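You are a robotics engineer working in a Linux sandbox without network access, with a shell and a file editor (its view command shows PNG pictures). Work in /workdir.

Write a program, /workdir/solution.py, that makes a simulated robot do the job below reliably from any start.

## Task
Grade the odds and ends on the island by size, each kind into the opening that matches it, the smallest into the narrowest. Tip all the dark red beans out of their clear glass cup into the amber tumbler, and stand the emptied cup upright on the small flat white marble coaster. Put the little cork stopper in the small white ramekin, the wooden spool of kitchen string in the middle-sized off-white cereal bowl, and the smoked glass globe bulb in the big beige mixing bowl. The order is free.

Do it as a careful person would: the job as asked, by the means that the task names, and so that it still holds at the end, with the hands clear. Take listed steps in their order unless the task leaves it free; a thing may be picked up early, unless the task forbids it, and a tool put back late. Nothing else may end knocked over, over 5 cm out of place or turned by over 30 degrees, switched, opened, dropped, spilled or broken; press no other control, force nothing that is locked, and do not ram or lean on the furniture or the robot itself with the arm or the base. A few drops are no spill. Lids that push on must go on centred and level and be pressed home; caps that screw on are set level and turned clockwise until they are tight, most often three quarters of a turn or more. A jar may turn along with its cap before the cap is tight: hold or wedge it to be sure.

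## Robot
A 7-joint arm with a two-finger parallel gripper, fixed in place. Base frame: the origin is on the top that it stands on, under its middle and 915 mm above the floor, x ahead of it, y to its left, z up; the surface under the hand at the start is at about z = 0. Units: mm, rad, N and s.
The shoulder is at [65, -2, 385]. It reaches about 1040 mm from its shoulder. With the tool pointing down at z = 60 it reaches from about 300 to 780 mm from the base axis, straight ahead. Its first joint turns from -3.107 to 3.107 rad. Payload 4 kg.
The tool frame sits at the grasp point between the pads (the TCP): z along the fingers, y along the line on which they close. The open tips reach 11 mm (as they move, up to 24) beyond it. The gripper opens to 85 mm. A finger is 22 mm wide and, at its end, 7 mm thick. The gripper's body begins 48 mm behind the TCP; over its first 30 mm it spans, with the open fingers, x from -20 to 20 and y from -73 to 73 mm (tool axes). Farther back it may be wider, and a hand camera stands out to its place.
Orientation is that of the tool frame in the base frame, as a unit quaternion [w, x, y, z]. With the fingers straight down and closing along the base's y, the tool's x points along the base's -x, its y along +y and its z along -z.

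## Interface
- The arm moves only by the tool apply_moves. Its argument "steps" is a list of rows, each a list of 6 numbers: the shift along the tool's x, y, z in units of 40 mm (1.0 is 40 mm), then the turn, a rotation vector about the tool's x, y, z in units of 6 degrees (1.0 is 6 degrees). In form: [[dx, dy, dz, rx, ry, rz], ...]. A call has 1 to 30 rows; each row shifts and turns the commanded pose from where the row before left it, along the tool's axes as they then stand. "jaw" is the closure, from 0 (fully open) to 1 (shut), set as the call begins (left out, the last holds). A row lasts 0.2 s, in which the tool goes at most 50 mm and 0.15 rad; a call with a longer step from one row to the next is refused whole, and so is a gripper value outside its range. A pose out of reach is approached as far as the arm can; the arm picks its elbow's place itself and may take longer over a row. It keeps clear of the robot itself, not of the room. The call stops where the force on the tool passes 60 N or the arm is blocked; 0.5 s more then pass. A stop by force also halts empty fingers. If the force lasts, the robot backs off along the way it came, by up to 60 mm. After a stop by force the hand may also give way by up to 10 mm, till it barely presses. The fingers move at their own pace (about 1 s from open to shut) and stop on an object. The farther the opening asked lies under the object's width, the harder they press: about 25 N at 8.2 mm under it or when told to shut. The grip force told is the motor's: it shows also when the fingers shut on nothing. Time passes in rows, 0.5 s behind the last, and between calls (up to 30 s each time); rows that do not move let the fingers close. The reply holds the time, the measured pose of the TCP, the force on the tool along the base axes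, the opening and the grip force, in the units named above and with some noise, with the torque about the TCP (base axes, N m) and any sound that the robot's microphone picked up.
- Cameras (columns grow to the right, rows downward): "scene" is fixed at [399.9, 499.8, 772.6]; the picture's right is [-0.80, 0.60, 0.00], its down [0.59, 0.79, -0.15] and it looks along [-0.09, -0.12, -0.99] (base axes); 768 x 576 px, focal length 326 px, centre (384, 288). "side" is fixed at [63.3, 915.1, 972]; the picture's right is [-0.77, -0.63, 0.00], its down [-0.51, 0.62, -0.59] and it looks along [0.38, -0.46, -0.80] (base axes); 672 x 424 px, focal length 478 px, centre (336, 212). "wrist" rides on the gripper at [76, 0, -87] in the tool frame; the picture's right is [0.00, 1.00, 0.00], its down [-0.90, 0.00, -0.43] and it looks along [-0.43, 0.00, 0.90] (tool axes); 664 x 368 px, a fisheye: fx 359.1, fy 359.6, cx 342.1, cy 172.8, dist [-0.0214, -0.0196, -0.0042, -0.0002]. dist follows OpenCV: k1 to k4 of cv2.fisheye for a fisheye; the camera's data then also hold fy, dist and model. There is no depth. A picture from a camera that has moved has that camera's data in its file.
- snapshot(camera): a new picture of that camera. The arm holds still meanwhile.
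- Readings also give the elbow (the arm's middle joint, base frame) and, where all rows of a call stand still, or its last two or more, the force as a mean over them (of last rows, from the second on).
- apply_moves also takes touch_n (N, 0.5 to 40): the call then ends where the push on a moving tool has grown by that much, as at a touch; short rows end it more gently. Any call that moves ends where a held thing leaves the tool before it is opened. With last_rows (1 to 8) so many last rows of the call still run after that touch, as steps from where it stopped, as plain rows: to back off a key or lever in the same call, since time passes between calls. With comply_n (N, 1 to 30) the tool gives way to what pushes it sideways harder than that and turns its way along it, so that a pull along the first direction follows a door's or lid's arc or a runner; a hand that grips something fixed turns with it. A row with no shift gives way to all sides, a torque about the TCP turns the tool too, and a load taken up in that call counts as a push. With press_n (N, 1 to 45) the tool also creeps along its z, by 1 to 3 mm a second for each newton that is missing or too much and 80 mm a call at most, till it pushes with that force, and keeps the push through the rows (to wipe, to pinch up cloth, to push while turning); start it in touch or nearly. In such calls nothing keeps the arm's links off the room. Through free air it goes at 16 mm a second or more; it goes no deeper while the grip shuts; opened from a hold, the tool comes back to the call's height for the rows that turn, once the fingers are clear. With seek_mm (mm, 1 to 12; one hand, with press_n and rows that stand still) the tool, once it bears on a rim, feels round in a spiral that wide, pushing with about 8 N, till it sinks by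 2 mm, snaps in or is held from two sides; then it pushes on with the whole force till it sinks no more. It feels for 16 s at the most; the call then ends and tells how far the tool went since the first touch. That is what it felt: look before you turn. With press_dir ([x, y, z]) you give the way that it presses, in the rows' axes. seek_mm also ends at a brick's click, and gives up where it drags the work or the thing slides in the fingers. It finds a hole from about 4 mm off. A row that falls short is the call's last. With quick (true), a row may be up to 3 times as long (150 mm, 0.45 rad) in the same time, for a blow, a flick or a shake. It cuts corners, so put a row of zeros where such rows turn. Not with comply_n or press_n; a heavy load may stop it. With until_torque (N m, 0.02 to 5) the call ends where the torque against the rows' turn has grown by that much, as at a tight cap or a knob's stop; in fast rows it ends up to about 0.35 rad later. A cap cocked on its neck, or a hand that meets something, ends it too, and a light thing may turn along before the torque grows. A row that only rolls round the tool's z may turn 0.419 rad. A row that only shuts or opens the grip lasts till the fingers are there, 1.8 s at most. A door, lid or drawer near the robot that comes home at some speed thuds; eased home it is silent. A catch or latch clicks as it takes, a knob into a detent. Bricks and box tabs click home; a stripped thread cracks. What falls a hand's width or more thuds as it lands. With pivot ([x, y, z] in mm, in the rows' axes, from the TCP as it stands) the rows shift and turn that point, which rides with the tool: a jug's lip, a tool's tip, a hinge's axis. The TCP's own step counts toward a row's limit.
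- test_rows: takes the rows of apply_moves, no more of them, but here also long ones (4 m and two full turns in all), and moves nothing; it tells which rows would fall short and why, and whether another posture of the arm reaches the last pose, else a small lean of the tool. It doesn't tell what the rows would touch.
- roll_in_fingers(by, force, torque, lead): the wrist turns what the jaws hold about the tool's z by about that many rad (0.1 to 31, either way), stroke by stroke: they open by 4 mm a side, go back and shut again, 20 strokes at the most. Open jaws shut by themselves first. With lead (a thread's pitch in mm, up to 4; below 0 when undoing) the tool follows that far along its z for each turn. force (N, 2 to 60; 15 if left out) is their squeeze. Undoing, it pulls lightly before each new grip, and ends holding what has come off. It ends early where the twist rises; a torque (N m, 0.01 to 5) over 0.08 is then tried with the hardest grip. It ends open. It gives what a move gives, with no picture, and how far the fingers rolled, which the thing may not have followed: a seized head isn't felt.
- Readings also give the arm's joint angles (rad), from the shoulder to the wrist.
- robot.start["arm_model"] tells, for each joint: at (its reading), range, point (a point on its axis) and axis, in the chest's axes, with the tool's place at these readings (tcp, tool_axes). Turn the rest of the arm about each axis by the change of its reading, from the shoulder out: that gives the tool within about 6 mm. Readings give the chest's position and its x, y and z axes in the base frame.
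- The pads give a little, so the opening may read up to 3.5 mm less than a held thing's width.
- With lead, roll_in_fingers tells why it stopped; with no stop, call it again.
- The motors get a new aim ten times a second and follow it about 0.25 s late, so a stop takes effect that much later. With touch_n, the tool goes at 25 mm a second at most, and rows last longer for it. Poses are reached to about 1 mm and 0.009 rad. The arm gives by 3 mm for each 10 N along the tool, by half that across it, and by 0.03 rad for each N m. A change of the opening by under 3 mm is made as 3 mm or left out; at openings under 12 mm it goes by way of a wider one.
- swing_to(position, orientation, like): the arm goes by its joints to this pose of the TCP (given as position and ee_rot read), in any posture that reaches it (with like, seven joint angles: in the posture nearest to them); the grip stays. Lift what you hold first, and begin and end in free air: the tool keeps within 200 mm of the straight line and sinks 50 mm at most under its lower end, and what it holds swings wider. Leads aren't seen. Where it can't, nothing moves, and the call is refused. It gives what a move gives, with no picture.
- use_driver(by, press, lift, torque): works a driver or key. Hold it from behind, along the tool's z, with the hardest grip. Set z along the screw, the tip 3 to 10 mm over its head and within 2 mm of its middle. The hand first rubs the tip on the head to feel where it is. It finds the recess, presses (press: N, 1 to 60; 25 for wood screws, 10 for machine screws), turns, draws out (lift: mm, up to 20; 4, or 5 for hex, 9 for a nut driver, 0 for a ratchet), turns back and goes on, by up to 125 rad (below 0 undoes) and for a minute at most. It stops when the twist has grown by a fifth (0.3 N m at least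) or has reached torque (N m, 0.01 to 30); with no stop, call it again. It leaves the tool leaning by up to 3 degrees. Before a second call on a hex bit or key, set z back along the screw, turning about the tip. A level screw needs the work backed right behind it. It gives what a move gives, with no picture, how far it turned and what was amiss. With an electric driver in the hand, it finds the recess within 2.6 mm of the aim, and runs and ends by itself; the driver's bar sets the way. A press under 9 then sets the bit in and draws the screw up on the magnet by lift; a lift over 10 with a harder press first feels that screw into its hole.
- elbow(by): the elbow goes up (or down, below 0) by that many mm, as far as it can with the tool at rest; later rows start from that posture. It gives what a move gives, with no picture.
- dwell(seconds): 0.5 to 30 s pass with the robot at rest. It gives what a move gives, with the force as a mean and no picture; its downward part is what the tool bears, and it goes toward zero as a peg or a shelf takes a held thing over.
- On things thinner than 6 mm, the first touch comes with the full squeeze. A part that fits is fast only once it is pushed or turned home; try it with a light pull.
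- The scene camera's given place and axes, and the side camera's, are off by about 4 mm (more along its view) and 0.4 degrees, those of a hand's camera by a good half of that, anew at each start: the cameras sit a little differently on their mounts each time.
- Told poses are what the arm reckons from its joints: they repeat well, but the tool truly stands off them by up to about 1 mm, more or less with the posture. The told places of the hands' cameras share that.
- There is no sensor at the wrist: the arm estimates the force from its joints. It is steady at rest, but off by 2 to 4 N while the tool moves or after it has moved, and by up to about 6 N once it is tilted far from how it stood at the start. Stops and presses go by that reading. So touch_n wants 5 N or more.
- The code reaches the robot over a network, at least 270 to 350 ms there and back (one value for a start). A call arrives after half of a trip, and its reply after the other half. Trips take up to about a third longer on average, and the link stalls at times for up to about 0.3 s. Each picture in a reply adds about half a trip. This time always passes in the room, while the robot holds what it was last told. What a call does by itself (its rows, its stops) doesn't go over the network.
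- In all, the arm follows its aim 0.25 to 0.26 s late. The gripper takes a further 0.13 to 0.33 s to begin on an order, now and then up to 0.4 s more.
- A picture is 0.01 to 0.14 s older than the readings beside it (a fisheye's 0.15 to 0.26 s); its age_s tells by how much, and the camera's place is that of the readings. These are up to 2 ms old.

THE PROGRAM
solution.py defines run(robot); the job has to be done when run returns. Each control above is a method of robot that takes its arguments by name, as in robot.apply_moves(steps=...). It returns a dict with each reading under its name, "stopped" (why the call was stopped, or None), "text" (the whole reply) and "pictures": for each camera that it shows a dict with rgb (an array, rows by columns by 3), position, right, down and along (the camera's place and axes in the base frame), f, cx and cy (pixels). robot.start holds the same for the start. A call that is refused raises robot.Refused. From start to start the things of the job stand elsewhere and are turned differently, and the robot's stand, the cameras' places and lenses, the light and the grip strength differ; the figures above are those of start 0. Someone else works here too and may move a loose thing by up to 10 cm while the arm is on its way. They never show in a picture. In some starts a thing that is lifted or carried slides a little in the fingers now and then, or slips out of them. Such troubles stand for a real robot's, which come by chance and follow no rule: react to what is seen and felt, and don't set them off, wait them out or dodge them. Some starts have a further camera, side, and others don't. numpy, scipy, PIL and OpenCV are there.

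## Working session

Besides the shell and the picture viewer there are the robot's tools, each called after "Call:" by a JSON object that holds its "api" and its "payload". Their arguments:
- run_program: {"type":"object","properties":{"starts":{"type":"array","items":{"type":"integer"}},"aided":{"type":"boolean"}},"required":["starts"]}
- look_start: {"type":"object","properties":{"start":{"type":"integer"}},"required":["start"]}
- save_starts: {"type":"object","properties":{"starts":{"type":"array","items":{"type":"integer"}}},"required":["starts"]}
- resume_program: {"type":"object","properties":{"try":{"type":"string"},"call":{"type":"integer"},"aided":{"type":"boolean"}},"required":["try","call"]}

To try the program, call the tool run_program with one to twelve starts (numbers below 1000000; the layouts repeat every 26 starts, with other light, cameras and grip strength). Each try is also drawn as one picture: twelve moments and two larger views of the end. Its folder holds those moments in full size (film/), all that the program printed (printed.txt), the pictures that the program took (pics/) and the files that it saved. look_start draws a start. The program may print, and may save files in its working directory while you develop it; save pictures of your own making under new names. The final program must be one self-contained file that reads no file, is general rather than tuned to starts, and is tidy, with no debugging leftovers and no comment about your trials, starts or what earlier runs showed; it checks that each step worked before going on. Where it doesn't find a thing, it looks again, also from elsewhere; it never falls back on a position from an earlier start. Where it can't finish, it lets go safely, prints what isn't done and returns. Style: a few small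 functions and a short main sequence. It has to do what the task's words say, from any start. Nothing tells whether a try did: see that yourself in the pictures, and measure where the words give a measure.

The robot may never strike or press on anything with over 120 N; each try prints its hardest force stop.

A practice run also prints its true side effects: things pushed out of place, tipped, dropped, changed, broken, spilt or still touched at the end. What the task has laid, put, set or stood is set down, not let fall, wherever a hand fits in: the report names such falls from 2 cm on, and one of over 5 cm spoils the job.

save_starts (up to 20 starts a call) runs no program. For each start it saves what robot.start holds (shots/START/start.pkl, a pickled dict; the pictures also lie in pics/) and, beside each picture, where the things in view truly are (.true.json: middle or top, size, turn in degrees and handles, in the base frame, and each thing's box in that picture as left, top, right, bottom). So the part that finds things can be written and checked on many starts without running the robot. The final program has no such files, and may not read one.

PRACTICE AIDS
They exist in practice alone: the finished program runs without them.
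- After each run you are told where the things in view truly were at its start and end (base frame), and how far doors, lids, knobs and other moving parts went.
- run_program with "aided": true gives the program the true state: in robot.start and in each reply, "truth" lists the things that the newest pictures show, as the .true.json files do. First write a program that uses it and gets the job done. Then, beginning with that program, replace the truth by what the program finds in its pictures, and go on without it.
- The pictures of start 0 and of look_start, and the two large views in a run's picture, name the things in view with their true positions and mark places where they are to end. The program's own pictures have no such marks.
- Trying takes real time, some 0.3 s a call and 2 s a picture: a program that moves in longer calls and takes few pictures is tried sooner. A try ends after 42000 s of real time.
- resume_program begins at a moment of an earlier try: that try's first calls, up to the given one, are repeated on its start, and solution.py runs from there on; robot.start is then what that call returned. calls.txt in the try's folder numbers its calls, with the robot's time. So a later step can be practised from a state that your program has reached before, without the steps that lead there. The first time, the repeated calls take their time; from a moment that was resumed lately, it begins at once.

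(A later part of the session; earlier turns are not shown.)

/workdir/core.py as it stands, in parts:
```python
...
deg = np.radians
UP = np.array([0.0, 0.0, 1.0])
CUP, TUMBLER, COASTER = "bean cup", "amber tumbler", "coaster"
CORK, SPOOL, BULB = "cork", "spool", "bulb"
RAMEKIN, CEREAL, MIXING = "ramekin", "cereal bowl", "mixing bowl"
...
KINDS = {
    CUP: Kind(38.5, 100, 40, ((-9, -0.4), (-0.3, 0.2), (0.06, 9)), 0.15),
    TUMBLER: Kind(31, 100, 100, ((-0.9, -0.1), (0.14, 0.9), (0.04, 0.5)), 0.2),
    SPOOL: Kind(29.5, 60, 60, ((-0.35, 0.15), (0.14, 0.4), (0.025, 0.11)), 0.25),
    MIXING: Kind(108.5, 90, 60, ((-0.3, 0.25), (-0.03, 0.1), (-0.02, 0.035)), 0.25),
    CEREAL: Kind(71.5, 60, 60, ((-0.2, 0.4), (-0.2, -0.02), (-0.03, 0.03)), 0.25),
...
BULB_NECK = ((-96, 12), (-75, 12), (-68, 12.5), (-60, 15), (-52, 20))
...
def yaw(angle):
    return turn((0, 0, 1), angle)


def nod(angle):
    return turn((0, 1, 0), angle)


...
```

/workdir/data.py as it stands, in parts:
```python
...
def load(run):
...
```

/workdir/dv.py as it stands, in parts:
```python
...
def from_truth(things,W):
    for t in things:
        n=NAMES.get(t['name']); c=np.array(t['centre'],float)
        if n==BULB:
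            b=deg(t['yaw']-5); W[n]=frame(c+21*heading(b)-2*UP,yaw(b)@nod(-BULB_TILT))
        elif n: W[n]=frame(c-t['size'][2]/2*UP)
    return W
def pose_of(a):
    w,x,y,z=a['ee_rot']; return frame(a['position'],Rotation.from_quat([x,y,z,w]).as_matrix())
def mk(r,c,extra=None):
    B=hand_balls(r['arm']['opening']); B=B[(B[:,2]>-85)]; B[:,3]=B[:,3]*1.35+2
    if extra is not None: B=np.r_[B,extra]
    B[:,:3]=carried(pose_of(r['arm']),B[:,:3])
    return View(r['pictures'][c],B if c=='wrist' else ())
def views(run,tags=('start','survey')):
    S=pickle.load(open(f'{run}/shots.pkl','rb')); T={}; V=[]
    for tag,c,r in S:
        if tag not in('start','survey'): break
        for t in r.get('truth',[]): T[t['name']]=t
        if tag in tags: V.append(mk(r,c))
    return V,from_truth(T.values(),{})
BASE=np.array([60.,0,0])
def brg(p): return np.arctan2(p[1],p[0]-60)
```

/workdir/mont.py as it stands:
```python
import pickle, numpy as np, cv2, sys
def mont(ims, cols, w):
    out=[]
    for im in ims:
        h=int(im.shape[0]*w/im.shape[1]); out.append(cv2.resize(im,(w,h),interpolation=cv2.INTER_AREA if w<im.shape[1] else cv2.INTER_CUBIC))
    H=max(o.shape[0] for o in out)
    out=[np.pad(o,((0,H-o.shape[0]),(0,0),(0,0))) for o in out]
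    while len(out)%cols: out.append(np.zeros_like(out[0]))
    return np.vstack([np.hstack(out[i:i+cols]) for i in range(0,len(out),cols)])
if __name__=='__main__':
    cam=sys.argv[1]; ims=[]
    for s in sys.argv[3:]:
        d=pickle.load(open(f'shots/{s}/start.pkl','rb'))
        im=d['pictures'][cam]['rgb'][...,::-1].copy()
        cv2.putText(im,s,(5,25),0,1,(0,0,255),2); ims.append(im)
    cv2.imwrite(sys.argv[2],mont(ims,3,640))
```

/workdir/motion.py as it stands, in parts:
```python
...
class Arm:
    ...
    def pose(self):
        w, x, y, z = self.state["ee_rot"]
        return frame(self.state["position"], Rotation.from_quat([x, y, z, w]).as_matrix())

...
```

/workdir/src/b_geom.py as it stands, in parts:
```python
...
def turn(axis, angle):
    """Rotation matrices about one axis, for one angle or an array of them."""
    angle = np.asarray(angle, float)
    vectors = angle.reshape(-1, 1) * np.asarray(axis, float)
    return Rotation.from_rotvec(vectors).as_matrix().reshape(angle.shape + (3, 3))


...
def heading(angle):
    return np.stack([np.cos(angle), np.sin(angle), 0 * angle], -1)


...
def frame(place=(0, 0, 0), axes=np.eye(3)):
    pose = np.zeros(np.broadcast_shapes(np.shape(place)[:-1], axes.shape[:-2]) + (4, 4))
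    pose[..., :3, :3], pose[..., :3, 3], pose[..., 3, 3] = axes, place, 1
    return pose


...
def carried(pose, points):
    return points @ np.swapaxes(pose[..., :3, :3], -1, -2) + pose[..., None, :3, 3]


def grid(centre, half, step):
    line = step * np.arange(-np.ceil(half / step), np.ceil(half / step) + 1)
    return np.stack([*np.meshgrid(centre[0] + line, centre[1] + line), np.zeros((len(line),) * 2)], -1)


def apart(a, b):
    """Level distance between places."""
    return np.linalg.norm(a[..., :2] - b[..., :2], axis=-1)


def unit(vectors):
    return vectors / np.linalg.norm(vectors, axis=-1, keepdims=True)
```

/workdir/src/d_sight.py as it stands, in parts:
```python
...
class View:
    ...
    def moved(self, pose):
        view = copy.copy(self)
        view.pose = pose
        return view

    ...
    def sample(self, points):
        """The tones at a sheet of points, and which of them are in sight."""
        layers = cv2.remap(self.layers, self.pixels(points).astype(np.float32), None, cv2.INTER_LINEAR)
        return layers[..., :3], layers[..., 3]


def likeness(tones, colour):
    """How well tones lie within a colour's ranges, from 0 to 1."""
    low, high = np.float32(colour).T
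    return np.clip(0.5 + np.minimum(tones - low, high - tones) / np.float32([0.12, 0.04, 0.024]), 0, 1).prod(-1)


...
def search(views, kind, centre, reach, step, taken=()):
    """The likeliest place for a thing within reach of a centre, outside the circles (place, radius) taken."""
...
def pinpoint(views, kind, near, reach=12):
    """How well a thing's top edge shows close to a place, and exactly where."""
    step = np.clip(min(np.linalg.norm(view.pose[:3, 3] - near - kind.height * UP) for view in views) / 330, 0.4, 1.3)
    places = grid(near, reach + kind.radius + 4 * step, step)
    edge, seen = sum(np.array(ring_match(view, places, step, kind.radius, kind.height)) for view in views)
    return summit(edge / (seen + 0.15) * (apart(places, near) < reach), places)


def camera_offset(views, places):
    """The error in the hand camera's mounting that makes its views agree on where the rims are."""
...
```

View /workdir/v/a.png

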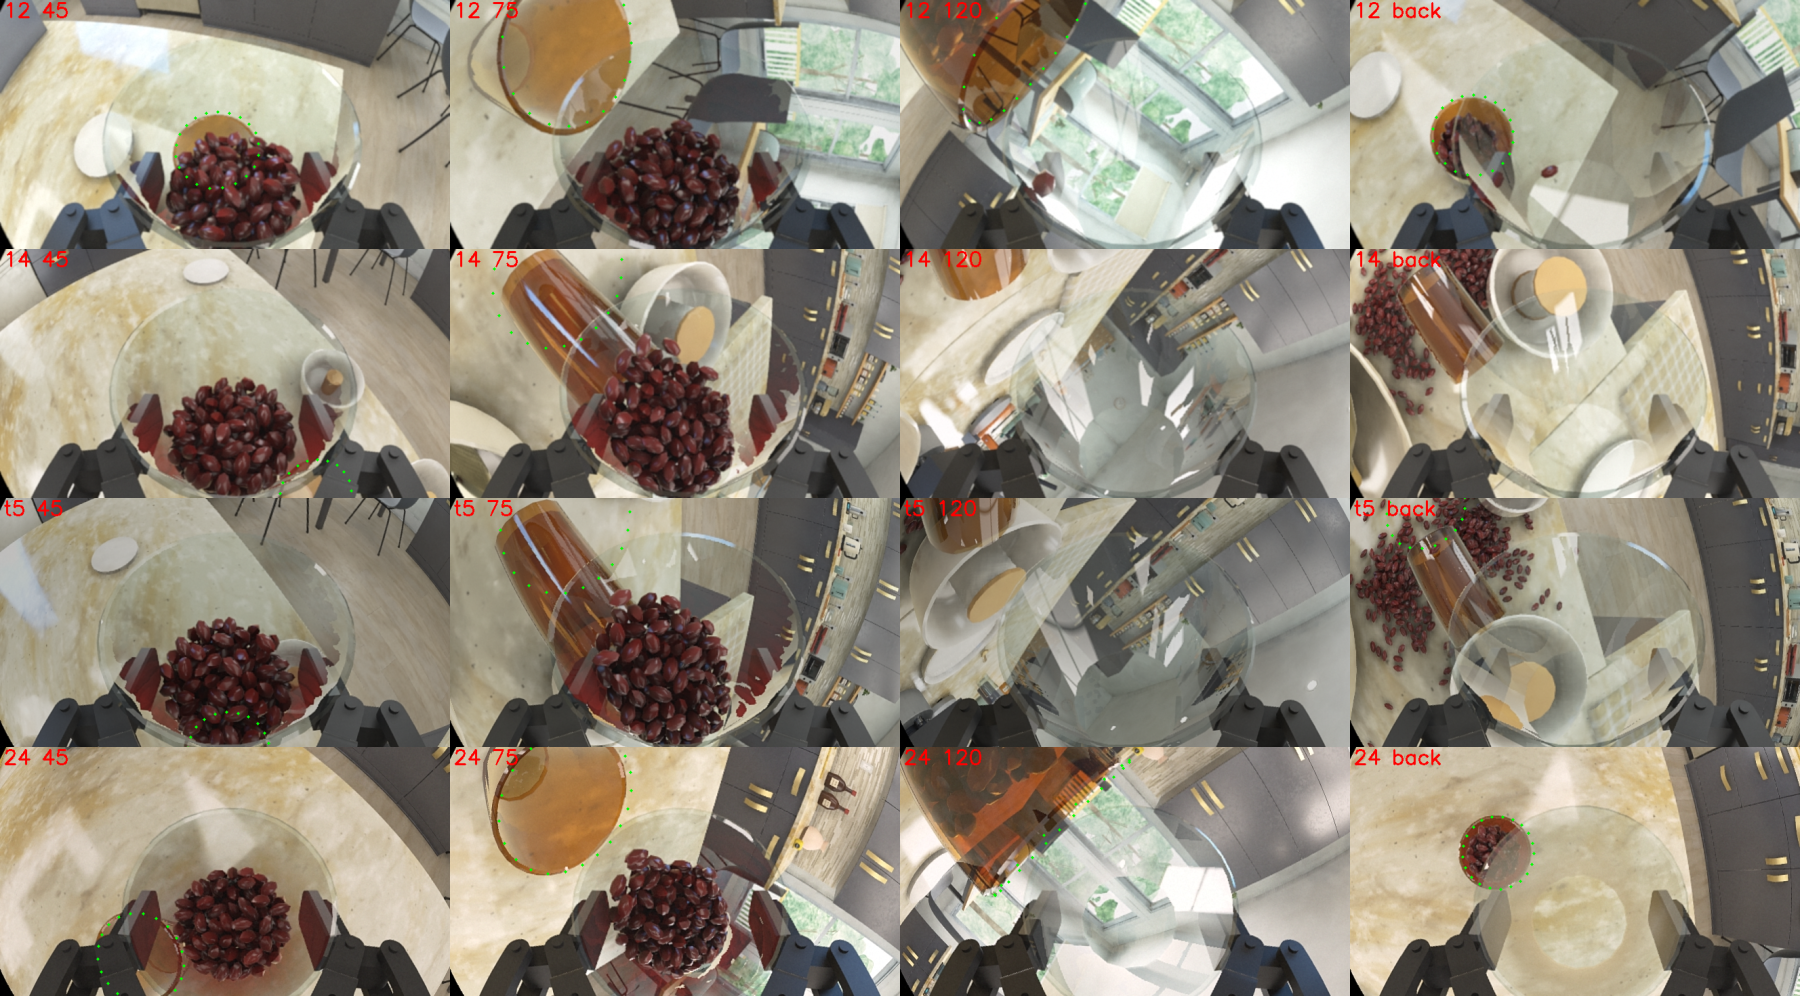

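```bash
cd /workdir; cat > e9.py <<'EOF'
from dv import *
import re
def rim_score(view,poses):
    a=np.linspace(0,2*np.pi,90,endpoint=False); ring=[carried(poses,(38.5+d)*heading(a)+100*UP) for d in(-1.6,-.8,0,.8,1.6)]
    S=[view.sample(r) for r in ring]; L=np.array([t[...,0] for t,_ in S]); seen=S[2][1]
    e=np.abs(np.diff(L,axis=0)).sum(0)
    return (np.tanh(e/.1)*seen).sum(1)/(seen.sum(1)+10)
def cup_fit(view,cup,h):
    best=[]
    for dz in range(-16,5,2):
        for th in deg(np.arange(-9,10,3)):
            P=cup@frame((0,0,h))@frame((0,0,dz),nod(th))@frame((0,0,-h))
            s,p=pinpoint([view.moved(np.linalg.inv(P)@view.pose)],KINDS[CUP],0*UP,6)
            best.append((s,dz,np.degrees(th),p,P@frame(p)))
    return max(best,key=lambda b:b[0])
for run in sorted(glob.glob('runs/008_*')):
    S=pickle.load(open(f'{run}/shots.pkl','rb')); V,W=views(run); H=[v for v in V if v.on_hand]
    off=camera_offset(H,{n:W[n][:3,3]*[1,1,0] for n in KINDS}); g=None; print(run)
    for tag,c,r in S:
        if c!='wrist': continue
        if tag=='bean cup at':
            T=pose_of(r['arm']); b=np.arctan2(T[1,2],T[0,2]); g=np.linalg.inv(frame(W[CUP][:3,3]*[1,1,0],yaw(b)))@T
        if g is None or tag not in('bean cup shut','bean cup lift','45','75','back','bean cup over'): continue
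        v=mk(r,c); v=v.moved(v.pose@off); cup=pose_of(r['arm'])@np.linalg.inv(g); t=time.time()
        s,dz,th,p,P=cup_fit(v,cup,g[2,3]); tr=[x for x in r['truth'] if x['name']=='bean cup'][0]
        mid=carried(np.linalg.inv(cup),np.array([tr['centre']],float))[0]-50*UP; est=carried(np.linalg.inv(cup)@P,50*UP[None])[0]-50*UP
        pl=grid((0,0),36,1); tt,ss=v.sample(carried(P,(pl+5*UP).reshape(-1,3)).reshape(pl.shape)); bean=(likeness(tt,KINDS[CUP].colour)*ss*(apart(pl,0*UP)<34)).sum()
        print(f'  {tag[-5:]:6}{s:.2f} th {th:3.0f} est',est,'true',mid,'tilt',tr.get('tilt'),round(np.degrees(np.arccos(P[2,2]))),'bean',round(bean),round(time.time()-t,1))
EOF
python e9.py
```

```text
runs/008_start12
   shut 0.38 th  -3 est [ 0.6 -1.6 -2. ] true [ 0.6 -0.1 -0.5] tilt 0 3 bean 3231 2.1
   lift 0.43 th  -3 est [-1.4 -1.5 -0.1] true [ 0.9  0.1 -0.2] tilt 0 3 bean 3056 2.2
  45    0.39 th  -3 est [-1.6 -1.7 -0.1] true [ 0.8  0.1 -0.7] tilt 8 6 bean 2991 2.1
  75    0.27 th  -3 est [-1.6 -1.4 -0.1] true [ 0.9 -0.6  0. ] tilt 74 73 bean 2942 2.1
  back  0.37 th   0 est [-2.4 -1.3  0. ] true [ 0.7  0.1 -0.4] tilt 29 29 bean 21 2.1
   over 0.45 th   0 est [-1.3 -2.2 -0. ] true [ 1.5 -0.4 -0.1] tilt 1 1 bean 356 2.1
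runs/008_start14
   shut 0.37 th   0 est [-3.5  0.5  0. ] true [ 0.5 -0.2 -0.9] tilt 0 0 bean 3254 2.0
   lift 0.45 th  -6 est [-1.3 -0.1 -0.1] true [0.8 0.1 0.6] tilt 0 6 bean 3494 2.0
  45    0.44 th   0 est [-1.6 -0.7 -6. ] true [ 1.6 -1.1 -5.6] tilt 1 0 bean 3371 2.1
  75    0.35 th   3 est [-1.9 -0.4 -5.9] true [ 0.4 -1.7 -6.1] tilt 76 77 bean 2965 2.0
  back  0.32 th   3 est [-1.4 -0.3 -5.9] true [ 0.6 -1.3 -5.5] tilt 54 55 bean 0 2.1
   over 0.55 th   3 est [-3.4 -0.7 -9.8] true [ -0.   -1.8 -11.3] tilt 3 3 bean 0 2.1
runs/008_start20
   shut 0.52 th  -6 est [4.7 0.5 2.4] true [ 1.4 -2.1  0. ] tilt 0 6 bean 3522 2.2
   lift 0.48 th   0 est [0.6 0.2 4. ] true [ 1.7 -2.6 -0.5] tilt 0 1 bean 3569 2.1
  45    0.53 th   3 est [1.7 0.3 1.9] true [ 3.5 -1.9 -1.5] tilt 1 5 bean 3611 2.0
  75    0.41 th  -9 est [8.1 0.9 3.1] true [ 3.7 -1.9 -0.3] tilt 74 70 bean 3464 2.1
  back  0.44 th   9 est [-0.5  0.6  1.9] true [ 3.1 -2.2 -0.9] tilt 29 37 bean 0 2.1
   over 0.54 th  -6 est [ 6.2 -0.3  2.6] true [ 2.9 -1.5 -0.8] tilt 1 5 bean 0 2.0
runs/008_start21
   shut 0.50 th   0 est [-0.7  0.7  4. ] true [2.2 1.1 0.2] tilt 0 0 bean 3283 2.0
   lift 0.40 th   0 est [-1.1  0.9  4. ] true [2.6 0.4 0.8] tilt 7 8 bean 3236 2.1
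  45    0.40 th   0 est [-0.   0.8  2. ] true [ 2.9  0.2 -2.3] tilt 45 45 bean 3358 2.0
  75    0.43 th   0 est [2.6 0.8 2. ] true [ 5.6  0.9 -1.7] tilt 73 75 bean 3097 2.2
  back  0.33 th  -3 est [ 4.6 -0.2  4.2] true [7.7 0.5 2.3] tilt 7 3 bean 648 2.0
   over 0.49 th  -6 est [5.4 0.6 4.6] true [9.3 0.7 1. ] tilt 7 6 bean 0 2.0
runs/008_start24
   shut 0.55 th   9 est [-2.4  0.1  0.2] true [ 1.7  1.7 -0.3] tilt 0 9 bean 3583 2.0
   lift 0.55 th   0 est [ -3.1   2.7 -16. ] true [ -0.6   5.  -18.7] tilt 8 7 bean 3545 1.9
  45    0.54 th  -9 est [ 6.1 -1.  -1.3] true [1.4 0.4 2.3] tilt 5 4 bean 3533 1.6
  75    0.44 th   9 est [-3.4 -0.1  0.3] true [ 1.   1.  -0.1] tilt 75 81 bean 2993 1.6
  back  0.45 th   9 est [-0.9 -0.6 -0.1] true [ 4.2  1.6 -0.3] tilt 23 32 bean 0 1.7
   over 0.52 th   3 est [ 0.7 -1.3 -0.1] true [ 4.5  0.6 -1.2] tilt 4 3 bean 0 1.7
runs/008_start5
   shut 0.41 th  -3 est [2.4 0.4 0.1] true [ 0.4  0.7 -0.9] tilt 0 3 bean 3455 1.8
   lift 0.49 th  -3 est [2.1 0.8 0.1] true [ 1.1  1.2 -1.2] tilt 1 3 bean 3339 1.7
  45    0.45 th  -3 est [1.1 0.3 0.1] true [ 0.4  0.6 -2.2] tilt 4 2 bean 3391 1.8
  75    0.46 th   0 est [ 1.6  0.6 -0. ] true [ 0.6  0.2 -1.4] tilt 76 75 bean 3015 1.9
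  back  0.47 th   3 est [ 1.3  0.4 -0.1] true [ 0.9  0.5 -1.3] tilt 49 50 bean 0 1.7
   over 0.54 th  -3 est [ 2.3  0.3 -3.9] true [ 1.6  0.4 -5.3] tilt 1 3 bean 0 2.0
```

```bash
cd /workdir; cat > e10.py <<'EOF'
from dv import *
for s in range(0,40):
    d=pickle.load(open(f'shots/{s}/start.pkl','rb')); W={}
    for f in glob.glob(f'shots/{s}/pics/*.true.json'): from_truth(json.load(open(f))['things'],W)
    B=np.array([brg(W[n][:3,3]) for n in KINDS]); b=B.mean(); h=brg(d['position']); sc=d['pictures']['scene']; p=np.array(sc['position']); a=np.array(sc['along']); hit=p-a*p[2]/a[2]
    d['arm']=d; V=[mk(d,c) for c in d['pictures']]; t=time.time()
    F=[search(V,KINDS[n],BASE+600*heading(h),750,5) for n in (MIXING,CEREAL,RAMEKIN,COASTER,TUMBLER,CUP,SPOOL,BULB)]
    e=np.array([brg(p) for _,p in F]); w=np.array([s for s,_ in F])
    print(s,len(V),f'b {b:.2f} span {B.min()-b:.2f} {B.max()-b:.2f} hand {h-b:.2f} cam {brg(hit)-b:.2f} r {apart(hit,BASE):.0f} est {np.median(e)-b:.2f} {np.average(e,weights=w**2)-b:.2f}',round(time.time()-t,1))
EOF
python e10.py
```

```text
0 3 b 0.65 span -0.51 0.59 hand 0.66 cam 0.33 r 486 est 0.07 -0.03 1.2
1 3 b 0.53 span -0.65 0.48 hand 0.60 cam 0.32 r 395 est 0.17 0.06 1.4
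2 3 b 0.52 span -0.45 0.54 hand 0.25 cam -0.03 r 581 est -0.04 -0.07 1.3
3 3 b 0.62 span -0.73 0.58 hand -0.74 cam -0.33 r 392 est -0.00 -0.12 1.3
4 3 b 0.60 span -0.61 0.49 hand -0.14 cam -0.11 r 525 est 0.08 -0.03 1.4
5 3 b 0.56 span -0.53 0.57 hand -0.39 cam 0.10 r 862 est 0.07 -0.03 1.4
6 3 b -0.47 span -0.65 0.66 hand -0.78 cam -0.71 r 186 est -0.20 -0.25 1.3
7 3 b -0.38 span -0.55 0.57 hand -0.03 cam -0.00 r 597 est 0.02 -0.05 1.4
8 3 b -0.32 span -0.50 0.57 hand 0.17 cam -0.49 r 536 est -0.04 0.03 1.3
9 3 b 0.88 span -0.52 0.46 hand -0.21 cam -0.08 r 602 est -0.02 -0.10 1.3
10 3 b 0.39 span -0.59 0.60 hand 0.30 cam 0.02 r 806 est 0.09 -0.04 1.4
11 3 b -0.22 span -0.68 0.61 hand 0.39 cam -0.13 r 578 est 0.01 -0.07 1.3
12 3 b 0.74 span -0.57 0.49 hand 0.12 cam -0.22 r 469 est 0.04 -0.02 1.3
13 3 b 0.56 span -0.50 0.54 hand 0.46 cam 0.40 r 470 est 0.07 0.01 1.1
14 3 b -0.36 span -0.65 0.62 hand 0.28 cam 0.31 r 408 est -0.05 -0.08 1.4
15 3 b 0.62 span -0.64 0.59 hand 0.46 cam 0.10 r 575 est -0.05 -0.01 1.2
16 3 b 0.65 span -0.65 0.52 hand 0.59 cam 0.36 r 314 est -0.00 0.02 1.3
17 3 b 0.61 span -0.43 0.58 hand 0.38 cam 0.28 r 456 est 0.01 -0.02 1.3
18 3 b 0.70 span -0.56 0.45 hand -0.31 cam -0.17 r 510 est 0.05 -0.02 1.4
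19 3 b 0.50 span -0.41 0.57 hand 0.14 cam 0.20 r 528 est 0.01 -0.01 1.3
20 3 b 0.65 span -0.54 0.49 hand -0.41 cam -0.35 r 310 est -0.03 -0.10 1.4
21 3 b 0.75 span -0.44 0.54 hand -0.69 cam -0.38 r 535 est 0.11 -0.02 1.3
22 3 b 0.66 span -0.50 0.46 hand -0.70 cam -0.29 r 597 est -0.02 -0.03 1.4
23 3 b 0.66 span -0.33 0.50 hand 0.75 cam -0.19 r 331 est 0.02 -0.01 1.4
24 3 b 0.62 span -0.48 0.55 hand 0.35 cam -0.01 r 509 est 0.05 -0.07 1.5
25 3 b -0.33 span -0.71 0.54 hand -0.75 cam 0.24 r 441 est 0.00 -0.14 1.2
26 3 b 0.65 span -0.51 0.59 hand -0.67 cam -0.30 r 498 est 0.06 -0.05 1.4
27 3 b 0.53 span -0.65 0.49 hand 0.70 cam 0.22 r 504 est 0.13 -0.02 1.3
28 3 b 0.52 span -0.45 0.54 hand 0.06 cam 0.03 r 374 est -0.05 -0.11 1.4
29 3 b 0.62 span -0.73 0.58 hand -0.61 cam -0.36 r 442 est -0.00 -0.08 1.3
30 3 b 0.60 span -0.61 0.49 hand 0.88 cam 0.10 r 344 est 0.08 0.02 1.3
31 3 b 0.56 span -0.53 0.57 hand -0.31 cam 0.24 r 312 est 0.06 -0.06 1.2
32 3 b -0.47 span -0.65 0.66 hand -0.49 cam -0.95 r 459 est -0.14 -0.15 1.4
33 3 b -0.38 span -0.55 0.57 hand 0.29 cam 0.41 r 452 est -0.08 -0.06 1.4
34 3 b -0.32 span -0.50 0.57 hand -0.58 cam -0.31 r 700 est -0.03 -0.10 1.3
35 3 b 0.88 span -0.52 0.46 hand 0.67 cam 0.56 r 422 est -0.02 -0.01 1.4
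36 3 b 0.39 span -0.59 0.60 hand -0.45 cam 0.06 r 191 est 0.09 -0.09 1.4
37 3 b -0.22 span -0.68 0.61 hand -0.50 cam 0.15 r 647 est 0.00 -0.06 1.3
38 3 b 0.74 span -0.57 0.49 hand -0.41 cam -0.25 r 511 est 0.05 -0.02 1.4
39 3 b 0.56 span -0.50 0.54 hand 0.21 cam 0.29 r 868 est 0.18 0.07 1.3
```

```bash
cd /workdir; cat > e11.py <<'EOF'
from dv import *
M=pickle.load(open('mount.pkl','rb')); D=[]
for run in sorted(glob.glob('runs/01[01]_*')):
    V,W=views(run); p=M[run]; T=W[BULB]@frame((-2,3,0))
    H=[v.moved(v.pose@frame(p[:3],turn(p[3:],1/500))) for v in V if v.on_hand]
    for v in H:
        if unit(v.pose[:3,3]-T[:3,3])[2]>.85 and v.sample(carried(T,np.array([[-85.,0,0],[-60,0,0]]))[None])[1].all(): D.append((v,T))
print(len(D))
for s in(-88,-82,-66,-58):
    a=np.array([v.sample(carried(T,np.array([[s,y,0.] for y in(-9,9,-20,20)])*[1,1 if s<-60 else 1.3,1])[None])[0][0] for v,T in D]); d=(a[:,:2]-a[:,2:]).reshape(-1,3)
    print(s,(np.percentile(a[:,:2].reshape(-1,3),[10,50,90],axis=0)*100).T.ravel().round(),'diff',(np.percentile(d,[10,50,90],axis=0)*100).T.ravel().round())
def neck(v,P,w):
    centre,axis=P[:,None,:3,3],P[:,None,:3,0]; across=unit(np.cross(axis,unit(centre-v.pose[:3,3]))); L=np.linspace(-92,-54,11)[:,None]; L2=np.r_[L,L]
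    sides=np.concatenate([k*across+0*L for k in(1,-1)],1); pts=centre+L2*axis+np.interp(L2,*zip(*BULB_NECK))*sides
    (i,s),(o,s2)=(v.sample(pts+g*sides) for g in(-w[3],w[3])); c=np.tanh((i-o)@np.float32(w[:3])/.15)
    return (c*s*s2).sum(1)/((s*s2).sum(1)+4)
for w in([-1,1,0,2],[-1,1,0,3],[-1,1,0,4],[-.5,1.5,0,3],[-.5,1.5,2,3],[-.3,1,0,3],[0,1.5,0,3]):
    r=[]
    for v,T in D:
        ang=deg(np.arange(0,360,3.)); P=frame(T[:3,3],yaw(ang)@T[:3,:3]); sc=neck(v,P,w); near=(ang<.15)|(ang>6.13); far=(ang>.35)&(ang<5.93)
        r.append((sc[near].max(),sc[far].max()))
    r=np.array(r); print(w,np.percentile(r[:,0],[0,10,50])*100,np.percentile(r[:,1],[50,90,100])*100,np.percentile(r[:,0]-r[:,1],[0,10,50])*100)
EOF
python e11.py
```

```text
51
-88 [-45. -17.   2.   1.  19.  32.  -0.   1.   2.] diff [-55. -15.   0.   2.  12.  35.  -1.   1.   2.]
-82 [-45. -29.  -8.  13.  26.  32.  -0.   1.   3.] diff [-55. -26.  -5.   7.  25.  36.  -1.   1.   2.]
-66 [-68. -45. -27.  12.  21.  27.  -3.  -1.   1.] diff [-45. -25.   0.   1.  13.  25.  -4.  -2.  -0.]
-58 [-86. -47. -35.   7.  18.  26.  -4.  -2.   0.] diff [-58. -26.  -1.  -5.   8.  21.  -4.  -2.  -0.]
[-1, 1, 0, 2] [19.7 42.1 61.1] [33.2 41.6 46.8] [-23.6   7.4  29.1]
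[-1, 1, 0, 3] [24.4 50.1 68. ] [42.6 49.4 55.4] [-29.9   4.4  26.3]
[-1, 1, 0, 4] [26.8 58.1 69.3] [46.9 55.5 63.4] [-33.1   8.   24.6]
[-0.5, 1.5, 0, 3] [29.6 48.5 67.8] [38.1 43.8 53.5] [-13.3  12.4  27.1]
[-0.5, 1.5, 2, 3] [11.3 44.9 62.2] [39.5 46.  51.2] [-31.6   3.5  24. ]
[-0.3, 1, 0, 3] [22.6 44.1 59.7] [27.5 36.  43.1] [-7.1 12.7 30.1]
[0, 1.5, 0, 3] [23.4 46.7 59. ] [27.8 36.  44.6] [-2.3 18.5 31.1]
```

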